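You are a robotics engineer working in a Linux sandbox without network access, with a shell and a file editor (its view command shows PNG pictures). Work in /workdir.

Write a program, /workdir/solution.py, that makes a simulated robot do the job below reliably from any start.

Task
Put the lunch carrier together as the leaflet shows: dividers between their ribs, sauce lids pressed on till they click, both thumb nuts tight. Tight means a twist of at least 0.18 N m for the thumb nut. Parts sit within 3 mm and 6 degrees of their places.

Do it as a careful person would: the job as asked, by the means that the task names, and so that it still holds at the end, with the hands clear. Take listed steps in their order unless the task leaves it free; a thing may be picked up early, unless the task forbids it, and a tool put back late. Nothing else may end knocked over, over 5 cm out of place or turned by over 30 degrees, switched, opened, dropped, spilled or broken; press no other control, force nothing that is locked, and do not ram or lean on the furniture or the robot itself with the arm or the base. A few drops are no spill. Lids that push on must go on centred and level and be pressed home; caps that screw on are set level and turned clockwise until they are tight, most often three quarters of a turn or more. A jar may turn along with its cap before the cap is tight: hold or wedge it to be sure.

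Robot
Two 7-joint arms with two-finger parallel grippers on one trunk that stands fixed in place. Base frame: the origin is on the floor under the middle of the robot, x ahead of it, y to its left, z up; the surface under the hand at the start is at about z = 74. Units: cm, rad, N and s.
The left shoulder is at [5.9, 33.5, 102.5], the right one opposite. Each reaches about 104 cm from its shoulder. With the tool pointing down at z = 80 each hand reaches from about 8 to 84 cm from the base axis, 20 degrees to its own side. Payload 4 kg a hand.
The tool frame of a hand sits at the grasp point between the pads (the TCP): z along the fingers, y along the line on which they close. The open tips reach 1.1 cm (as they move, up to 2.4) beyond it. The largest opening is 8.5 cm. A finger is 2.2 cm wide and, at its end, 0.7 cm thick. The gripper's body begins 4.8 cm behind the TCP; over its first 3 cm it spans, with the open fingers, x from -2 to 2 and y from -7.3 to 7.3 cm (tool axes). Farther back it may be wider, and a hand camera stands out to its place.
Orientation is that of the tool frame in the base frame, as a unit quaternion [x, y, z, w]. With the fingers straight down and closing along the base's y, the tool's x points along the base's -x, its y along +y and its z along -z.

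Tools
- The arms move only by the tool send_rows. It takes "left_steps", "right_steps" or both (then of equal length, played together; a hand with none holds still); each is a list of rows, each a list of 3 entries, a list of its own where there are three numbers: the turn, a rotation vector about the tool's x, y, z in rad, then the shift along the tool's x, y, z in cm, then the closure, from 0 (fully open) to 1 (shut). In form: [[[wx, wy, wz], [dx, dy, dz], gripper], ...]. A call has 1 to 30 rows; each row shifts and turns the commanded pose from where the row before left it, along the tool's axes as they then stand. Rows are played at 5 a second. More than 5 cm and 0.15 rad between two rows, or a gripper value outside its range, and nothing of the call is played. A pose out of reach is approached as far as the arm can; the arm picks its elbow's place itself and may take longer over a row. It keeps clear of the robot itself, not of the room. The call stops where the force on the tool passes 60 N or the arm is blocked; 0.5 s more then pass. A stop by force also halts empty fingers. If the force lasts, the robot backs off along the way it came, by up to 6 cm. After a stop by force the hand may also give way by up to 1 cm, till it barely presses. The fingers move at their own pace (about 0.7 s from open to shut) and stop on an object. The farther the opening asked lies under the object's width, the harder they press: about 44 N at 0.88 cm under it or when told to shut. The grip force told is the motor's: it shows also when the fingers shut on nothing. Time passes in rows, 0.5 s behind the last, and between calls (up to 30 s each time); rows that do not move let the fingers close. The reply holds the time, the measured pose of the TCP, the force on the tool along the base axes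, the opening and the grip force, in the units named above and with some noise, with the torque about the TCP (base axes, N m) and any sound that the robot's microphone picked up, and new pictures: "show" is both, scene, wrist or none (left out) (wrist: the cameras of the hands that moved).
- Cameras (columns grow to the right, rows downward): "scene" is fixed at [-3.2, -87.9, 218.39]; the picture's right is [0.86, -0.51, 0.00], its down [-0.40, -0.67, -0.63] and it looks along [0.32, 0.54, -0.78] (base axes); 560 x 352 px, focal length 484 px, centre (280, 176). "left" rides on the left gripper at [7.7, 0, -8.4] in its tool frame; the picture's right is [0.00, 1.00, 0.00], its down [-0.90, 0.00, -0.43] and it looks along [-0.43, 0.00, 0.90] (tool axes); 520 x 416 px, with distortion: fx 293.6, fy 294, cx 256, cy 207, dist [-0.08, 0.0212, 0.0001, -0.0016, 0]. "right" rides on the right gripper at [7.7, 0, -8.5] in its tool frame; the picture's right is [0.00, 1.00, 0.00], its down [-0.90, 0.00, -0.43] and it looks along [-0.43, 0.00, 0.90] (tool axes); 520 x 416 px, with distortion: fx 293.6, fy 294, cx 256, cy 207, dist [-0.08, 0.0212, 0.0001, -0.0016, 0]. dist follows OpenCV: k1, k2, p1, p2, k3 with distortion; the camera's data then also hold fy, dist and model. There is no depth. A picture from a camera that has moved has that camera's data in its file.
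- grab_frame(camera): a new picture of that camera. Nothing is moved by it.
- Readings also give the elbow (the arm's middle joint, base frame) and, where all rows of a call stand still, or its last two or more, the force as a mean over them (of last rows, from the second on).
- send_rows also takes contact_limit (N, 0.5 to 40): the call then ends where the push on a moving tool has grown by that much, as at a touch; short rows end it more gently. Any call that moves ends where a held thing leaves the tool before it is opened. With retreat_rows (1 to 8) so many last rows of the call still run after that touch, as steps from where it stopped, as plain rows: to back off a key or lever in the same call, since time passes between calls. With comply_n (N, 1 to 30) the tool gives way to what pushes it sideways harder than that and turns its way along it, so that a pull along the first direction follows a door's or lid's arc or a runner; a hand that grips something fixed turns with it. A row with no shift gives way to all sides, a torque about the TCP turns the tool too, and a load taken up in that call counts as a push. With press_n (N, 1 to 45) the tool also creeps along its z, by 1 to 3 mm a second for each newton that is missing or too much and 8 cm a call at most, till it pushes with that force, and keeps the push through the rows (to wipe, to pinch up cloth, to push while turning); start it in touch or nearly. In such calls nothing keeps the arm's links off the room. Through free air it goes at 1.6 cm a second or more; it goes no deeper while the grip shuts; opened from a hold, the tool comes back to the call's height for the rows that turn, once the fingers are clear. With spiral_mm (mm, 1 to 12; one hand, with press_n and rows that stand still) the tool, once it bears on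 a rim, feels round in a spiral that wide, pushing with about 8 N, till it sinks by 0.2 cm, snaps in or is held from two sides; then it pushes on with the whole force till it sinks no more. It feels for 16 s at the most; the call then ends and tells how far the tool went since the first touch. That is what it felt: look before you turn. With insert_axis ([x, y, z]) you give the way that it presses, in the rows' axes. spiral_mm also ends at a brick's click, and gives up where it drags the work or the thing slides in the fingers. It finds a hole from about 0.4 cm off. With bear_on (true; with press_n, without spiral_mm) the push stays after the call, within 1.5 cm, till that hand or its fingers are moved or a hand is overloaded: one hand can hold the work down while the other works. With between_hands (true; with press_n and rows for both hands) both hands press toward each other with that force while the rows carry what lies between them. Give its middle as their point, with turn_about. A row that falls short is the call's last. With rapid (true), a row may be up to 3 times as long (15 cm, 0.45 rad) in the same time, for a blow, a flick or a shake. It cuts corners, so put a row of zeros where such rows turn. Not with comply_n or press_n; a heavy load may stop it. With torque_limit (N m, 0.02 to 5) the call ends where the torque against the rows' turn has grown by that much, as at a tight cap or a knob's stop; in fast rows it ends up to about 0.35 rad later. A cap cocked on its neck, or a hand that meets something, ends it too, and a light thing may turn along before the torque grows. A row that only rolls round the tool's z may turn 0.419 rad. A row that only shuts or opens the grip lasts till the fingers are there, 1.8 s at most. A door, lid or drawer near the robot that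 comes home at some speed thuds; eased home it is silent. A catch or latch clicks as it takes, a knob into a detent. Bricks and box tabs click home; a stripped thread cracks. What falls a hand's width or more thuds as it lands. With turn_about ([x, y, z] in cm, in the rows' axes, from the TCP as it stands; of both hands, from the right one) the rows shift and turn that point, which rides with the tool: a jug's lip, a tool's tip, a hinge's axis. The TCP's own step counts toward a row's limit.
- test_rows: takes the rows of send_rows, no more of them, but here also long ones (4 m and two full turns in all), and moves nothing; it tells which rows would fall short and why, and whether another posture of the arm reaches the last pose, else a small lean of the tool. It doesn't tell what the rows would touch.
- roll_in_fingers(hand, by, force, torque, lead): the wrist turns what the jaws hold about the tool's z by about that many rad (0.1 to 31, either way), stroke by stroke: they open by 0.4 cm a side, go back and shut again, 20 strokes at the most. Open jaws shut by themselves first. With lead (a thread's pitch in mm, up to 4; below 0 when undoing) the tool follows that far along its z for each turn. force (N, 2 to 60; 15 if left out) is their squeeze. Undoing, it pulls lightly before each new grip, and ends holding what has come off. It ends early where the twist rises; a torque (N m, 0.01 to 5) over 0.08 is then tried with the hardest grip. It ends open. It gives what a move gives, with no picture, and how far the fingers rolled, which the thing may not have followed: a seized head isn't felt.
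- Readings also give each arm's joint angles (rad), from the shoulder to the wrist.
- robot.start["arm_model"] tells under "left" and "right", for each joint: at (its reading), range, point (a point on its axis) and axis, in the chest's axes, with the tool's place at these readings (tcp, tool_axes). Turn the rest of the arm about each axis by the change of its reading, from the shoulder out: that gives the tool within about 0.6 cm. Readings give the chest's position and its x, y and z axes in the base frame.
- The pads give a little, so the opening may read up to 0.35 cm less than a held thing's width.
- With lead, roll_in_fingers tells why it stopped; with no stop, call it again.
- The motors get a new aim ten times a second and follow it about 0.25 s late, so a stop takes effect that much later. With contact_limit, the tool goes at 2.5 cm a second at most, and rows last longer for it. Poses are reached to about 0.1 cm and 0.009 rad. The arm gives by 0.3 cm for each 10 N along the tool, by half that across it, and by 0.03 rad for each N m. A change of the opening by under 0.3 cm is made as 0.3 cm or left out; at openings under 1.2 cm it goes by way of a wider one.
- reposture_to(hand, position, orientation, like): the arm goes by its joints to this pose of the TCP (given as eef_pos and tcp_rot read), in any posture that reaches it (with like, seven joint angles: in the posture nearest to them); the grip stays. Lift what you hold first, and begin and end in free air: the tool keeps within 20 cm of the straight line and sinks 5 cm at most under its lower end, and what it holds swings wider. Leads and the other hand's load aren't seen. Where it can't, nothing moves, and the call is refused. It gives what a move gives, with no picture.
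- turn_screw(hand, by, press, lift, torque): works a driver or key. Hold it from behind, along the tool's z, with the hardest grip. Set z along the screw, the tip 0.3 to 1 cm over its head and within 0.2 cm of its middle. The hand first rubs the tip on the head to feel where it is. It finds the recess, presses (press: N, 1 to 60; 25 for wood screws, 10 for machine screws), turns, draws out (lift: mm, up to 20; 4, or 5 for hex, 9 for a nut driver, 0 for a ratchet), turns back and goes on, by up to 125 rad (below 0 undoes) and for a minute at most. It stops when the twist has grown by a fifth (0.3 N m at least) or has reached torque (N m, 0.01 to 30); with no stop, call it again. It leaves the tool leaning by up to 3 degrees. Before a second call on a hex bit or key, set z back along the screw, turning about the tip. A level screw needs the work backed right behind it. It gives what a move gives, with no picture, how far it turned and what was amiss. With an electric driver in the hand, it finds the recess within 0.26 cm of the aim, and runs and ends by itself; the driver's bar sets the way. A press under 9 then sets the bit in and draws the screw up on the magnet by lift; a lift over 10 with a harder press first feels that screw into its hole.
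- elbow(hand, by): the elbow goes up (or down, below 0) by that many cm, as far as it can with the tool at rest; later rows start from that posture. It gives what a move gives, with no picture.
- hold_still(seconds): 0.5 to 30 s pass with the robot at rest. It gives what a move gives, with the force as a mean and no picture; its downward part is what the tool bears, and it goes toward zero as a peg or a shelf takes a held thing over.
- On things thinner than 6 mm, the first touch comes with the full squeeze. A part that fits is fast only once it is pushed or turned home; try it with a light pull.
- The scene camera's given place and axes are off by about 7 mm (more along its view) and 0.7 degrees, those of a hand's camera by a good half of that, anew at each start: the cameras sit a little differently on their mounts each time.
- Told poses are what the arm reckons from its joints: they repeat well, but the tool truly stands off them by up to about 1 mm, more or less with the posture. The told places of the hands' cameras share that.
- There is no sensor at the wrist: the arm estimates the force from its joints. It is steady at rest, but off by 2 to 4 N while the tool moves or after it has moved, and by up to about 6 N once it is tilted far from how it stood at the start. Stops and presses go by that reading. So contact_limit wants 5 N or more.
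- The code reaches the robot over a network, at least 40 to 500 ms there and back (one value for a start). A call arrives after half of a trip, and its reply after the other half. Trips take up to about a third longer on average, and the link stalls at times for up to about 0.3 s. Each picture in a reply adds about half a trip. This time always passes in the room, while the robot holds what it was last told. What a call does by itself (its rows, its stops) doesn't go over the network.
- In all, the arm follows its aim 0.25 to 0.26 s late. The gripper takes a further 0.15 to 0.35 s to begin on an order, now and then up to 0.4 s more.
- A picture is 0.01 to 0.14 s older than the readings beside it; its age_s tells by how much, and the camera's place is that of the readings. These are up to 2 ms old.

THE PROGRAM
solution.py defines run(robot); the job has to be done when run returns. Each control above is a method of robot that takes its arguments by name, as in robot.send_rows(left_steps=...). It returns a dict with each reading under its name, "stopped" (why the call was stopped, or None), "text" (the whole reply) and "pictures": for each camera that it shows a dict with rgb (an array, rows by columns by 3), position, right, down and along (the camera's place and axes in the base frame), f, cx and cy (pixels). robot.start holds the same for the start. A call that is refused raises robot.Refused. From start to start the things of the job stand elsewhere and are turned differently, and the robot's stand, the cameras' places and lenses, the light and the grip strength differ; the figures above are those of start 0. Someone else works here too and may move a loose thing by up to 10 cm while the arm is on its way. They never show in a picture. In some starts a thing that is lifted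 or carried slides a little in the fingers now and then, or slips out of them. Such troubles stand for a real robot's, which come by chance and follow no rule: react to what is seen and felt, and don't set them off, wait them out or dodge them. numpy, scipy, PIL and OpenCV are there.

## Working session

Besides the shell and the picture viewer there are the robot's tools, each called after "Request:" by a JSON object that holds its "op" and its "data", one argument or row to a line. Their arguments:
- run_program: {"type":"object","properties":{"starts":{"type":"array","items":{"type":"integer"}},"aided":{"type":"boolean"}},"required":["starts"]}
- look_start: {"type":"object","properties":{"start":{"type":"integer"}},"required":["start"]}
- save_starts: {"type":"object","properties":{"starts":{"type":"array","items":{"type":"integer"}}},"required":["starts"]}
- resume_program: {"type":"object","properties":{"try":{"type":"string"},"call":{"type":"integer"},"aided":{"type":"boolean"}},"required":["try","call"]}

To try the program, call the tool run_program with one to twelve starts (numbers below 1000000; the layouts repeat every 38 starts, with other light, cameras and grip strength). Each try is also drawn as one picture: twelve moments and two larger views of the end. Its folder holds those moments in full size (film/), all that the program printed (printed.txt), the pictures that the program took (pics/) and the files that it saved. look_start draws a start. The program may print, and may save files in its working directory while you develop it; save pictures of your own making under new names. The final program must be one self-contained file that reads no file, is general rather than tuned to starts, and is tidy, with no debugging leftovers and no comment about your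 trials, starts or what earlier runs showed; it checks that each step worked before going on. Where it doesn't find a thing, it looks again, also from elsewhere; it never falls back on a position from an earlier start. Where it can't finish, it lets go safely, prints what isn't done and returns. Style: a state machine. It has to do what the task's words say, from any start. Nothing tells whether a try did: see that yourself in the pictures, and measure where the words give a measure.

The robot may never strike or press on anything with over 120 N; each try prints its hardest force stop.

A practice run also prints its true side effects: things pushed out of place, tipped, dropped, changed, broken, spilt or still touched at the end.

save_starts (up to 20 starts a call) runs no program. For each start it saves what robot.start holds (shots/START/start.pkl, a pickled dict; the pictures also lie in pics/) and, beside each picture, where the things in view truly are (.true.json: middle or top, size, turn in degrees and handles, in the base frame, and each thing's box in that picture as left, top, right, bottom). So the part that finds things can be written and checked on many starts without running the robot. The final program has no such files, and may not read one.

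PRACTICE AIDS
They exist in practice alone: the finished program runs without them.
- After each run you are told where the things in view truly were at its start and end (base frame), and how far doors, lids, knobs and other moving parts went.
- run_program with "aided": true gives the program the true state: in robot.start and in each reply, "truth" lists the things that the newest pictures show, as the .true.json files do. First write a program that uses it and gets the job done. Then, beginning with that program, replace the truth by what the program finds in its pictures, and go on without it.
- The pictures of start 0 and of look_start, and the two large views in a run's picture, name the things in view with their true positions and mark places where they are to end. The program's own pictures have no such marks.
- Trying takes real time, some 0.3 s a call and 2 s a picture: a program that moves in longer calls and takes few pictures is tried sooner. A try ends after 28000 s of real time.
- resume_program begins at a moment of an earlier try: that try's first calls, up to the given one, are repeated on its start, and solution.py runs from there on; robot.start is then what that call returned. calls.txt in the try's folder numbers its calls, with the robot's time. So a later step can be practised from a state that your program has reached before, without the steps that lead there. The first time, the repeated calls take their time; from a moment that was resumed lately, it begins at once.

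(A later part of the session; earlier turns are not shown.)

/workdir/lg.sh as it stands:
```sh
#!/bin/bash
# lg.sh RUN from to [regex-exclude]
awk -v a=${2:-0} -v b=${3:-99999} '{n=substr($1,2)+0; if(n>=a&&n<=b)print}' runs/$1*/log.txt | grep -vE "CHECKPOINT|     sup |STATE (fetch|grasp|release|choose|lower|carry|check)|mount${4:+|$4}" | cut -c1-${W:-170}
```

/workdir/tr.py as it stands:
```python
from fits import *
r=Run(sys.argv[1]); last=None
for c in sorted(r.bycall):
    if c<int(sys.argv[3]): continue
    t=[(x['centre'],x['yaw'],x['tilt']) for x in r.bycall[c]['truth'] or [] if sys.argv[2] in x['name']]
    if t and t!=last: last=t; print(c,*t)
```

```bash
cd /workdir; W=190 ./lg.sh 026_start56 80 200 "refit|candidates" | head -90
```

```text
[82]   rel [-0.1  -0.04  0.1 ] tilt 0.27 yaw 0.03
[82] ==  divider right 8.4 1.50,-0.00,4.27 yaw 180.0 tilt 0.0 to 53.19,6.98,74.84 yaw 135.1 tilt 0.0
[89]   last look [ 0.01 -0.01  0.01] 0.73 68
[91]   at grasp [ 0.   -0.02 -0.03] gap 0.27 26.8
[93]      ends [ 6.14 -9.25] [ True  True]
[93]   held divider [-0.69  0.    1.01] [-0. -1. -0.] 0.27
[95]      ends [9.37 6.49] [ True  True]
[95]   held divider [-0.9  0.   0.5] [-0. -8. -0.] 0.27
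[97]      ends [-2.62  1.04] [False  True]
[97]   held divider [0. 0. 0.] [0. 0. 0.] 0.27
[99]   settled [0.13 0.07 1.87] [-0.17  0.01 -0.04] [ 0.  -0.9  0.1]
[101]   seated [0.1  0.09 1.33] [ 0.7 -2.   0.4]
[101] SETBACK it does not go in
[101] STATE recover divider 223.8
[106]      ends [12.38  3.04] [ True  True]
[106]   held divider [-0.77  0.    0.23] [0. 3. 0.] 0.27
[108]      ends [-24.99 -30.06] [False  True]
[108] SETBACK it has moved in the fingers
[108] STATE recover divider 240.7
[112]      ends [-23.99 -36.06] [ True  True]
[112]   held divider [1.37 0.   1.01] [ 0. 11. -0.] 0.27
[114]      ends [118.82   3.97] [False  True]
[114]   held divider [0. 0. 0.] [0. 0. 0.] 0.27
[119]   settled [-0.1  -0.13  1.93] [ 0.08  0.16 -0.3 ] [ 0.7 -0.5 -0.4]
[121]   seated [-0.04  0.01  0.79] [0.1 0.  1.3]
[121] SETBACK it does not go in
[121] STATE recover divider 259.5
[123] SETBACK it cannot be seated as it is held
[123] STATE recover divider 261.8
[127]      ends [-1.18  2.97] [ True  True]
[127]   held divider [ 0.2   0.   -0.36] [0. 0. 0.] 0.27
[129]   set down -0.37 [ 1.2 -1.6  5.7]
[136]   rel [ -0.   -22.07  -0.03] tilt 1.02 yaw 0.15
[136] ==  divider right 8.61 1.50,-0.00,4.27 yaw 180.0 tilt 0.0 to 53.09,6.93,74.79 yaw 133.7 tilt 0.0
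[143]   last look [ 0.05 -0.    0.  ] 0.73 68
[145]   at grasp [-0.05  0.02  0.01] gap 0.27 27.0
[147]      ends [-67.64  -3.43] [ True  True]
[147] SETBACK it has moved in the fingers
[147] STATE recover divider 309.4
[151]      ends [24.36 -1.43] [ True  True]
[151]   held divider [-0.55  0.   -0.26] [-0. 12.  0.] 0.27
[152]   short [0.37 0.03 2.16] time_s: 322.5
[153]    STOP send_rows stopped in row 1 (right hand): the force on the tool passed its limit at 63 N (the readings are from after the stop); the commanded pose is now the measured one
[153] SETBACK the right hand met something on its way
[153] STATE recover divider 323.6
[155] SETBACK it cannot be seated as it is held
[155] STATE recover divider 325.8
[160]      ends [7.15 0.59] [ True  True]
[160]   held divider [-0.48  0.    0.28] [0. 0. 0.] 0.27
[162]   set down 0.98 [ 0.1 -0.7  0.8]
[169]   rel [-0.    9.02  0.46] tilt 0.55 yaw 0.16
[169] ==  divider left 9.87 1.50,-0.00,4.27 yaw 180.0 tilt 0.0 to 53.27,6.97,74.81 yaw 135.6 tilt 0.0
[174] ==  divider left 9.8 1.50,-0.00,4.27 yaw 180.0 tilt 0.0 to 53.27,6.97,74.81 yaw 135.6 tilt 0.0
[184]   last look [-0.    0.05  0.01] 0.76 71
[186]   at grasp [ 0.02  0.02 -0.01] gap 0.27 27.2
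[188]      ends [28.88  1.29] [ True  True]
[188]   held divider [-1.07  0.    0.08] [0. 9. 0.] 0.27
[188] SETBACK it cannot be seated as it is held
[188] STATE give_up divider 390.7
[194] END real 718.64 cpu 50.42
```

```bash
cd /workdir; python tr.py 026_start56 divider 80 | cut -c1-120;  awk '{n=substr($1,2)+0; if(n>=118&&n<=150)print}' runs/026_start56/moves.txt | cut -c1-210
```

```text
82 ([62.5, -26.8, 76.5], -91.0, 0) ([57.0, -26.7, 76.5], -91.0, 0)
93 ([62.5, -26.8, 76.5], -91.0, 0) ([57.0, -26.7, 80.0], -91.0, 0)
95 ([53.0, 7.5, 98.5], -45.0, 4)
97 ([52.6, 8.0, 82.2], -46.0, 10)
106 ([46.4, 3.0, 99.4], 136.0, 10)
108 ([54.8, 5.7, 82.0], 137.0, 24)
112 ([53.1, 12.3, 98.8], 133.0, 23)
114 ([53.9, 5.4, 82.6], 131.0, 13)
127 ([62.5, -26.8, 76.5], -91.0, 0) ([61.4, -19.2, 80.4], 180.0, 12)
133 ([62.5, -26.8, 76.5], -91.0, 0) ([61.6, -19.2, 76.5], 180.0, 0)
147 ([62.5, -26.8, 80.1], -91.0, 0) ([61.6, -19.2, 76.5], 180.0, 0)
151 ([53.2, 7.0, 97.5], -46.0, 4) ([61.6, -19.2, 76.5], 180.0, 0)
160 ([70.2, 11.9, 77.8], 0.0, 12) ([61.6, -19.2, 76.5], 180.0, 0)
166 ([69.7, 11.9, 75.7], 0.0, 0) ([61.6, -19.2, 76.5], 180.0, 0)
188 ([69.6, 11.9, 79.2], 0.0, 0) ([61.6, -19.2, 76.5], 180.0, 0)
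[118] send_rows right 1 {'contact_limit': 10} [54.82, 4.28, 84.83] F [0.9, -0.9, 0.2] T [0.07, 0.15, -0.08] gap 0.27 26.8  | 
[119] send_rows right 1 {'contact_limit': 10} [54.83, 4.29, 84.85] F [0.7, -0.5, -0.4] T [0.05, 0.11, -0.18] gap 0.27 27.1  | 
[120] send_rows right 4 {'contact_limit': 6} [54.86, 4.4, 83.74] F [0.2, -0.4, 3.0] T [-0.14, 0.14, 0.0] gap 0.27 27.0  | 
[121] send_rows right 2 {'contact_limit': 7} [54.89, 4.43, 83.71] F [0.1, 0.0, 1.3] T [-0.03, 0.0, 0.0] gap 0.27 26.9 stopped in row 2 (right hand): the force on the tool changed by as much as was asked; the co
[122] send_rows right 3 {} [54.9, 4.42, 83.72] F [0.7, -0.6, -0.2] T [0.14, 0.07, 0.03] gap 0.27 27.0  | 
[123] send_rows right 2 {} [54.85, 4.48, 85.99] F [-0.1, -0.3, -0.7] T [0.09, -0.11, 0.01] gap 0.27 26.6  | 
[124] send_rows right 3 {} [54.87, 4.45, 85.99] F [-0.1, -0.9, -0.8] T [0.18, -0.1, -0.01] gap 0.27 27.0  | 
[125] send_rows right 1 {} [54.82, 4.41, 87.45] F [-0.2, 1.1, 0.5] T [-0.13, -0.03, 0.0] gap 0.27 26.7  | 
[126] send_rows right 30 {} [62.95, -19.09, 83.02] F [-0.3, 0.0, -1.0] T [-0.04, 0.08, 0.04] gap 0.27 26.8  | 
[127] send_rows right 1 {'show': 'wrist'} [62.97, -19.09, 83.06] F [-0.2, 0.0, -0.7] T [-0.04, 0.07, 0.03] gap 0.27 27.3  | 
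[128] send_rows right 10 {'contact_limit': 6} [62.92, -19.01, 80.05] F [-0.1, 0.7, 1.3] T [-0.05, 0.04, 0.08] gap 0.27 26.7 stopped in row 10 (right hand): the force on the tool changed by as much as was asked;
[129] send_rows right 1 {'contact_limit': 6} [62.93, -19.05, 80.03] F [1.2, -1.6, 5.7] T [0.15, 0.29, 0.07] gap 0.27 27.0  | 
[130] send_rows right 2 {} [62.9, -19.06, 80.02] F [0.0, 0.5, -0.4] T [0.03, -0.04, 0.02] gap 1.28 0.2  | 
[131] send_rows right 6 {} [62.8, -19.01, 85.11] F [0.8, -0.4, -0.5] T [0.08, 0.03, -0.03] gap 1.28 0.1  | 
[132] send_rows right 2 {} [62.8, -19.01, 85.09] F [0.8, -0.3, -0.6] T [0.06, 0.04, -0.06] gap 8.52 0.1  | 
[133] send_rows right 1 {'show': 'wrist'} [62.8, -19.01, 85.09] F [0.8, -0.4, -0.5] T [0.07, 0.04, -0.05] gap 8.52 0.1  | 
[134] send_rows right 7 {} [56.85, -10.99, 86.19] F [1.3, -0.4, -0.8] T [0.12, 0.0, 0.03] gap 8.52 0.0  | 
[135] send_rows right 2 {} [56.87, -11.01, 86.15] F [1.2, -0.6, -0.8] T [0.14, 0.02, -0.01] gap 8.52 0.1  | 
[136] send_rows right 1 {'show': 'wrist'} [56.87, -11.01, 86.15] F [1.2, -0.4, -0.9] T [0.15, 0.03, 0.03] gap 8.52 0.2  | 
[137] send_rows right 20 {} [54.46, -28.09, 89.56] F [1.9, -0.4, -0.6] T [0.06, 0.39, 0.01] gap 8.52 0.1  | 
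[138] send_rows right 1 {'show': 'wrist'} [54.45, -28.05, 89.47] F [0.4, 0.9, 0.0] T [-0.11, 0.16, 0.02] gap 8.52 0.1  | 
[139] send_rows right 6 {} [62.51, -25.16, 86.95] F [1.0, -0.7, 0.4] T [0.11, 0.17, 0.01] gap 8.52 0.0  | 
[140] send_rows right 1 {'show': 'wrist'} [62.49, -25.17, 86.96] F [0.9, -0.6, 0.5] T [0.1, 0.15, 0.02] gap 8.52 0.1  | 
[141] send_rows right 5 {} [62.46, -25.21, 82.45] F [0.1, 0.2, 0.1] T [0.13, -0.06, 0.07] gap 1.84 0.1  | 
[142] send_rows right 1 {'contact_limit': 10} [62.51, -25.2, 82.49] F [1.5, -0.2, 0.7] T [0.19, 0.08, 0.01] gap 1.84 0.1  | 
[143] send_rows right 1 {'show': 'wrist'} [62.54, -25.23, 82.43] F [1.4, -0.9, -0.1] T [0.3, 0.1, 0.03] gap 1.84 0.0  | 
[144] send_rows right 8 {'contact_limit': 8} [62.41, -25.16, 78.95] F [-0.1, -0.6, 0.6] T [0.16, -0.09, 0.13] gap 1.84 0.0  | 
[145] send_rows right 2 {} [62.43, -25.16, 78.95] F [0.8, -1.1, 0.6] T [0.23, 0.0, 0.17] gap 0.27 27.0  | 
[146] send_rows right 5 {} [62.46, -25.15, 82.5] F [1.1, 0.3, -1.3] T [0.01, 0.13, 0.03] gap 0.27 27.0  | 
[147] send_rows right 1 {'show': 'wrist'} [62.46, -25.14, 82.51] F [1.3, 0.3, -1.3] T [0.01, 0.12, 0.01] gap 0.27 26.5  | 
[148] send_rows right 3 {} [62.46, -25.15, 82.5] F [1.3, 0.2, -1.1] T [0.02, 0.15, 0.03] gap 0.27 26.7  | 
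[149] send_rows right 1 {} [62.44, -25.2, 83.98] F [0.1, -1.0, 0.2] T [0.02, 0.1, 0.0] gap 0.27 26.7  | 
[150] send_rows right 24 {} [52.29, 8.27, 99.89] F [0.9, -0.4, 0.7] T [0.05, 0.09, 0.13] gap 0.27 26.5  | 
```

```bash
cd /workdir; cat src/e_find.py
```

```text
# ---------------------------------------------------------------- finding parts

class Stack:
    """The edges of several views, carried onto level planes in a box of space and averaged there.

    An edge that truly lies in one of the planes lands on the same spot from all views.
    """
    CELL, LAYER = 0.25, 0.4

    def __init__(self, views, low, high):
        self.low = np.array(low, float)
        size = np.ceil(np.subtract(high, low)[:2]).astype(int)
        heights = np.arange(low[2], high[2] + self.LAYER, self.LAYER)
        x, y = np.meshgrid(*(start + 0.375 + np.arange(count) for start, count in zip(low, size)), indexing="ij")
        self.field = np.zeros((len(heights), *(4 * size), 2), np.float32)
        for layer, z in zip(self.field, heights):
            points, count = np.stack([x, y, 0 * x + z], -1), 0.5
            for view in views:
                seen = view.shows(points.reshape(-1, 3)).reshape(x.shape)
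                if seen.any():
                    pixel = view.project(points)
                    flow = [unit(view.project(points + 0.01 * axis) - pixel) for axis in (X, Y)]
                    seen, pixel, along_x, along_y = (cv2.resize(a.astype(np.float32), None, fx=4, fy=4)
                                                     for a in (seen, pixel, *flow))
                    layer += self.carried(sample(view.field(1.5), pixel), along_x, along_y) * seen[..., None]
                    count = count + seen[..., None]
            layer /= count

    @staticmethod
    def carried(field, along_x, along_y):
        """Doubled edge normals of the picture as doubled normals in the plane."""
        power, angle = cv2.cartToPolar(field[..., 0], field[..., 1])
        cos, sin = np.cos(angle / 2), np.sin(angle / 2)
        x, y = (along[..., 0] * cos + along[..., 1] * sin for along in (along_x, along_y))
        return np.stack([x * x - y * y, 2 * x * y], -1) * (np.minimum(power, 1) / (x * x + y * y + 1e-6))[..., None]

    def peaks(self, shape, turns, floors, count):
        """The likeliest poses of a shape that has one of the turns and rests on one of the floors."""
        margin, (layers, rows, columns, _) = 40, self.field.shape
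        padded = np.pad(np.moveaxis(self.field, 3, 0), ((0, 0), (0, 0), (margin, margin), (margin, margin)))
        best, choice, poses = np.full((rows, columns), -1, np.float32), np.zeros((rows, columns), int), []
        for turn in turns:
            point, _, visible = outline(shape, turn.T @ UP * 200)
            point, tangent = point @ turn.T, shape.tangent @ turn.T
            usable = np.flatnonzero(visible & (np.abs(tangent[:, 2]) < 0.75) & (np.linalg.norm(point, axis=1) < 9.5))
            usable = usable[::len(usable) // 70 + 1]
            normals = -doubled(unit(tangent[usable, :2])).astype(np.float32)
            for floor in floors:
                T = pose(UP * (floor - shape.lowest(turn)), turn)
                cells = np.rint((point[usable] + UP * (T[2, 3] - self.low[2])) / (self.CELL, self.CELL, self.LAYER))
                score = np.zeros((rows, columns), np.float32)
                for (i, j, k), (a, b) in zip(cells.astype(int) + (margin, margin, 0), normals):
                    window = padded[:, min(max(k, 0), layers - 1), i:i + rows, j:j + columns]
                    score += a * window[0] + b * window[1]
                score /= len(usable) + 4
                choice[score > best] = len(poses)
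                best = np.maximum(best, score)
                poses.append(T)
        tops = np.argwhere(best == cv2.dilate(best, np.ones((11, 11), np.uint8)))
        tops = sorted(tops, key=lambda cell: -best[tuple(cell)])[:count]
        self.scores = [best[tuple(cell)] for cell in tops]  #dbg
        return [moved(poses[choice[i, j]], (self.low[0] + i * self.CELL, self.low[1] + j * self.CELL, 0)) for i, j in tops]


def colour_of(views, shape, T, others=()):
    """The Lab colour of the skin where the views meet it most squarely, clear of reflections."""
    points, outward = apply(T, shape.skin), unit(shape.skin - shape.box.mean(0)) @ T[:3, :3].T
    colours, facing = [np.array([[50.0, 0.0, 0.0]])], [[-1.0]]
    for view in views:
        seen = view.shows(points, [(shape, T), *others])
        colours.append(sample(view.lab, view.project(points)[None])[0][seen])
        facing.append((unit(view.place[:3, 3] - points) * outward).sum(1)[seen])
    facing = np.hstack(facing)
    return np.median(np.vstack(colours)[facing >= np.percentile(facing, 70)], axis=0)


def hue(colour):
    return math.atan2(colour[2], colour[1]) / DEG


def colour_suits(kind, colour):
    chroma = math.hypot(*colour[1:])
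    if kind == "divider":
        return chroma > 20 and 94 < hue(colour) < 160
    if kind in ("cup", "cap"):
        return chroma > 30 and 30 < hue(colour) < 98
    return kind != "nut" or (colour[0] < 40 and chroma < 14)


def polish(views, shape, T, others):
    """A fit from a rough pose."""
    near = [view for view in views if view.shows(apply(T, shape.skin)).any()]
    starts = [moved(T, turn=UP * angle * DEG) for angle in (-3, 0, 3)]
    T = search(near, shape, starts, grid((0.4, 0.4, 0.6), 0.2), 1.5, others)
    return Fit(near, shape, T, (1, 1, 0.15, 0.1), others, widths=(4, 3, 2, 1.5, 1.2))


ROUND = ("lid", "cup", "cap", "nut")


def spins(kind, step):
    """The turns about its own axis that a part of this kind can be told apart by."""
    return [np.eye(3)] if kind in ROUND else [rot(UP * angle * DEG) for angle in np.arange(0, 180, step)]


def attitudes(kind):
    """All the ways a fallen part may lie."""
    if kind in ("divider", "bar"):
        return [spin @ rot(Y * pitch * DEG) @ rot(X * roll * DEG) for spin in spins(kind, 5)
                for pitch in (-20, -8, 0, 8, 20) for roll in (-90, -65, -35, 0, 35, 65, 90)]
    leans = [(lean * DEG, math.ceil(1 + 24 * math.sin(lean * DEG))) for lean in range(0, 181, 15)]
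    return [rot(heading(2 * math.pi * k / count) * lean) for lean, count in leans for k in range(count)]


# ---------------------------------------------------------------- what is known of the table

STOCK = dict(frame=1, pot=3, lid=3, bar=1, divider=2, cup=2, cap=2, nut=2)
TABLE, BOARD = 74.0, 0.8
AREA = np.array([(36.0, -52.0, TABLE), (92.0, 78.0, TABLE + 7)])


class Part:
    def __init__(self, kind, T, tint=None):
        self.kind, self.shape, self.T, self.tint = kind, SHAPES[kind], T, tint
        self.colour, self.built, self.lost, self.fallen = None, False, False, False

    @property
    def middle(self):
        return apply(self.T, self.shape.box.mean(0))

    @property
    def bottom(self):
        return self.T[2, 3] + self.shape.lowest(self.T[:3, :3])

    def __str__(self):
        return f"{self.colour} {self.kind}" if self.colour else self.kind


class Scene:
    """The parts with their poses, and where the table is flat."""

    def __init__(self):
        self.parts, self.rough, self.hull, self.back = [], None, None, AREA[1, 0]

    def of(self, kind):
        return [part for part in self.parts if part.kind == kind]

    def near(self, T, *without):
        return [(p.shape, p.T) for p in self.parts if p not in without and not p.lost and apart(p.T, T) < 22]

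    def obstacles(self, *without):
        return Obstacles([(p.shape, p.T) for p in self.parts if p not in without], self.back)

    def candidates(self, views, poses, kind, count, *without):
        """New parts of this kind at some of the rough poses, with their support, the best first."""
        found, known = [], [p for p in self.parts if p not in without and not p.lost]
        for T in poses:
            part, others = Part(kind, T), self.near(T, *without)
            if len(found) < count and not any(self.same_place(part, other) for other in known) \
                    and colour_suits(kind, colour_of(views, part.shape, T, others)):
                if kind == "pot" and tilt_of(T) > 0:
                    starts = [T @ pose(matrix=spin) for spin in spins(kind, 4)]
                    T = search(views, part.shape, starts, grid((0.3, 0.3, 0.3), 0.3), 2.0, others, ["ear"])
                fit = polish(views, part.shape, T, others)
                found.append((fit.support(), Part(kind, fit.T, colour_of(views, part.shape, fit.T, others))))
        found.sort(key=lambda entry: -entry[0])
        log("    candidates", kind, [f"{s:.2f} {desc(p.T)}" for s, p in found[:4]])  #dbg
        return [(support, part) for support, part in found if colour_suits(kind, part.tint)
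                and not any(self.same_place(part, other) for other in known)]

    @staticmethod
    def same_place(part, other):
        if other.kind in ("pot", "frame") and part.kind in ("divider", "cup", "cap", "nut"):
            return False
        offset = part.middle - other.middle
        return math.hypot(*offset[:2]) < 1.6 and abs(offset[2]) < (1.2 if other.built else 3)

    def take_stock(self, views, kinds, least):
        """Finds the parts of these kinds anew, all over the table."""
        self.parts, stack = [], Stack(views, *AREA)
        for kind in kinds:
            poses = stack.peaks(SHAPES[kind], spins(kind, 4), (TABLE, TABLE + BOARD), 40)
            for support, part in self.candidates(views, poses, kind, STOCK[kind] + 2):
                if support > least and len(self.of(kind)) < STOCK[kind] \
                        and not any(self.same_place(part, other) for other in self.parts):
                    self.parts.append(part)
        power = np.linalg.norm(stack.field[:3], axis=3).max(0)
        self.rough = (power > 0.38).astype(np.uint8)

    def missing(self):
        return [kind for kind, count in STOCK.items() if len(self.of(kind)) < count]

    def settle_stock(self):
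        """Names the parts by their colours, and takes the ground among them for the work."""
        *pale, red = sorted(self.of("pot"), key=lambda part: part.tint[1])
        blue, white = sorted(pale, key=lambda part: part.tint[0] + part.tint[2])
        blue.colour, white.colour, red.colour = "blue", "white", "red"
        for kind in ("cup", "cap"):
            orange, yellow = sorted(self.of(kind), key=lambda part: hue(part.tint))
            orange.colour, yellow.colour = "orange", "yellow"
        self.hull = cv2.convexHull(np.float32([part.T[:2, 3] for part in self.parts]))
        self.back = max(apply(part.T, part.shape.balls)[:, 0].max() for part in self.parts) + 2
        for part in self.parts:
            if part.kind in ROUND or part.kind == "frame":
                own = cv2.convexHull(self.cells(apply(part.T, part.shape.balls))[::-1].T.astype(np.int32))
                cv2.fillConvexPoly(self.rough, own, 0)
                cv2.polylines(self.rough, [own], True, 0, round(2.0 / Stack.CELL))
        _, labels, stats, _ = cv2.connectedComponentsWithStats(self.rough)
        self.rough[np.hypot(stats[:, 2], stats[:, 3])[labels] * Stack.CELL < 7] = 0

    @staticmethod
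    def cells(points):
        return np.rint((points - AREA[0])[..., :2] / Stack.CELL).astype(int).T

    def flat_spots(self, shape, yaws):
        """Poses at which the shape would stand on flat ground, each with its room from any step."""
        room = cv2.distanceTransform(1 - self.rough, cv2.DIST_L2, 5) * Stack.CELL
        foot = shape.balls[shape.balls[:, 2] < 1.7]
        for x, y in itertools.product(*(np.arange(low + 9, high - 9) for low, high in AREA.T[:2])):
            centre = room[tuple(self.cells(np.array([x, y, 0])))]
            if centre > shape.box[1, 1] and cv2.pointPolygonTest(self.hull, (x, y), True) > -1:
                for T in (level(x, y, TABLE, yaw) for yaw in yaws):
                    if room[tuple(self.cells(apply(T, foot)))].min() > 0.5:
                        yield T, centre

    def refit(self, part, views, reach, spread, *without):
        """Fits a part near where it is thought to be, and moves it there if the pictures bear that out."""
        others = self.near(part.T, part, *without)
        angles = [0] if part.kind in ROUND else np.arange(-3, 3.1, 1.5) * reach * DEG
        starts = [moved(part.T, turn=UP * angle) for angle in angles]
        T = search(views, part.shape, starts, grid((reach, reach, 0), reach / 8), 1.5, others)
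        fit = Fit(views, part.shape, T, spread, others, prior=part.T)
        log("  refit", part, desc(fit.T), "moved", (fit.T - part.T)[:3, 3], "sup", fit.support(), len(fit.trust), fit.doubt[:3])  #dbg
        show(views, part.shape, fit.T, others)  #dbg
        if fit.support() > SEEN:
            part.T, part.lost = fit.T, False
        return fit

    def carry_along(self, before, after, *without):
        """Moves all that is built as one of its parts has moved on the table."""
        change = level(*after[:2, 3], 0, yaw_of(after)) @ inv(level(*before[:2, 3], 0, yaw_of(before)))
        for part in self.parts:
            if part.built and part not in without:
                part.T = change @ part.T

    def review(self, views, *without):
        """Notes which of the loose parts in view are no longer at their places, and looks for them."""
        gone = []
        for part in self.parts:
            if not (part.built or part in without):
                others = self.near(part.T, part, *without)
                skin = apply(part.T, part.shape.skin)
                clear = [view for view in views if view.shows(skin, others).mean() > 0.85]
                if clear and Fit(clear, part.shape, part.T, (0.3, 0.3, 0.03, 0.03), others).support() < SEEN:
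                    gone.append(part)
        for part in gone:
            log("  gone", part, desc(part.T))  #dbg
            part.lost = True
        for part in gone:
            self.locate(part, views, 14, False, *without)

    def locate(self, part, views, reach, fallen, *without):
        """Searches for a loose part round where it last was.  True if it is found."""
        low, high = part.T[:3, 3] - reach - 6, part.T[:3, 3] + reach + 6
        stack = Stack(views, (*low[:2], TABLE), (*high[:2], TABLE + (26 if fallen else 7)))
        poses = stack.peaks(part.shape, spins(part.kind, 4), (TABLE, TABLE + BOARD), 12)
        found = self.candidates(views, poses, part.kind, 3, part, *without)
        if fallen:
            top = max((p for p in self.parts if p.built and p.kind in ("pot", "lid")), key=lambda p: p.T[2, 3], default=None)
            floors = {TABLE, TABLE + BOARD, *(top.T[2, 3] + np.array([POT_FLOOR, top.shape.box[1, 2]]) if top else ())}
            poses = stack.peaks(part.shape, attitudes(part.kind), sorted(floors), 12)
            found += self.candidates(views, poses, part.kind, 5, part, *without)
        for support, new in sorted(found, key=lambda entry: 0.12 * (tilt_of(entry[1].T) > 30 * DEG) - entry[0]):
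            alike = min(self.of(part.kind), key=lambda p: np.linalg.norm((p.tint - new.tint) * (0.3, 1, 1)))
            if support > FOUND and (alike is part or not part.colour):
                part.T, part.lost = new.T, False
                log("  located", part, desc(part.T), support)  #dbg
                show(views, part.shape, part.T, self.near(part.T, part, *without))  #dbg
                return True
        return False

    def locate_carrier(self, views, *without):
        """Searches for the carrier by its topmost large part, then for its rods.  True if it is found."""
        frame = self.of("frame")[0]
        top = max((p for p in self.parts if p.built and p.shape.box[1, 0] > 5), key=lambda p: p.T[2, 3])
        stack = Stack(views, top.T[:3, 3] - (20, 20, 0), top.T[:3, 3] + (20, 20, 6))
        fits = [polish(views, top.shape, T, []) for T in stack.peaks(top.shape, spins(top.kind, 4), [top.T[2, 3]], 3)]
        fits = [fit for fit in fits if fit.support() > CLEAR and abs(fit.T[2, 3] - top.T[2, 3]) < 0.4]
        if not fits:
            return False
        found = max(fits, key=Fit.support).T
        turn = 0.0 if top.kind in ROUND else wrap(yaw_of(found) - yaw_of(top.T), math.pi)
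        self.carry_along(top.T, level(*found[:3, 3], yaw_of(top.T) + turn))
        if top.kind != "bar":
            starts = [moved(frame.T, turn=UP * angle * DEG) for angle in np.arange(-90, 90, 1.5)]
            others = [(p.shape, p.T) for p in self.parts if p.built and p is not frame]
            self.carry_along(frame.T, search(views, frame.shape, starts, grid((0.2, 0.2, 0), 0.1), 1.5, others))
        log("  carrier", desc(frame.T))  #dbg
        return True
```

```bash
cd /workdir; cat fits.py; CROP=380 COLS=4 ALL=1 python fits.py 026_start56 93 95 97 106 147 151 160 188
```

```text
from dbg import *
import sys,glob,os,json
def rd(f):
    out=[]
    with open(f,'rb') as h:
        while True:
            try: out.append(pickle.load(h))
            except EOFError: return out
class Run:
    def __init__(s,d):
        s.d=d=sorted(glob.glob(f'/workdir/runs/{d}*'),key=len)[0]; s.meta={}
        for m in rd(d+'/views.pk'): s.meta[(m['call'],m['hand'])]=m
        s.bycall={k[0]:m for k,m in s.meta.items()}
        s.fits=rd(d+'/fits.pk') if os.path.exists(d+'/fits.pk') else []
        s.files={}
        s.lens={h:json.load(open(f'/workdir/shots/0/pics/000_{h}.json')) for h in HANDS}
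    def file(s,call,hand):
        m=s.meta[(call,hand)]
        if not s.files:
            for f in glob.glob(s.d+'/pics/*.json'):
                if 'scene' in f or 'true' in f: continue
                s.files[f[:-5]+'.png']=np.array(json.load(open(f))['position'])
        f=f'{s.d}/pics/{call:03d}_{hand}.png'
        want=(m['tool']@MOUNT)[:3,3]
        if f in s.files and np.linalg.norm(s.files[f]-want)<.4: return f
        c=[f for f in s.files if hand in f and np.linalg.norm(s.files[f]-want)<.3]
        return min(c,key=lambda f:abs(int(os.path.basename(f).split('_')[0])-call))
    def view(s,call,hand=None,camera=None):
        m=s.meta[(call,hand)] if hand else s.bycall[call]
        rgb=cv2.imread(s.file(call,m['hand']))[:,:,::-1].copy()
        if camera is None:
            camera=Camera(dict(s.lens[m['hand']],rgb=rgb)); camera.mount=m['mount'].copy()
        v=View(camera,rgb,m['tool'],m['gap']); v.call=call; v.truth=m['truth']; v.hand=m['hand']; return v
    def unpack(s,f):
        vs=[]
        for c,load in f['views']:
            v=s.view(c); v.load=[(SHAPES[k],P) for k,P in load]; vs.append(v)
        return vs,SHAPES[f['kind']],f['T'],[(SHAPES[k],P) for k,P in f['others']]
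if __name__=='__main__':
    r=Run(sys.argv[1]); ims=[];lab=[]; crop=int(os.environ.get('CROP',0))
    for a in sys.argv[2:]:
        call,_,kind=a.partition(':'); fs=[f for f in r.fits if f['call']==int(call) and kind in f['kind']]
        if not fs or kind=='raw':
            im=cv2.resize(r.view(int(call)).rgb[:,:,::-1],None,fx=1.5,fy=1.5,interpolation=cv2.INTER_CUBIC); ims.append(im); lab.append(a); continue
        for f in fs:
            vs,sh,T,o=r.unpack(f)
            for v in (vs if os.environ.get('ALL') else vs[-1:]):
                im=draw(v,[(sh,T)],3,crop or None,o); ims.append(im if crop else cv2.resize(im,None,fx=.5,fy=.5,interpolation=cv2.INTER_AREA)); lab.append(f"{v.call} {f['kind']}")
    montage(ims,'/workdir/v/m.png',int(os.environ.get('COLS',2)),1,lab)
```

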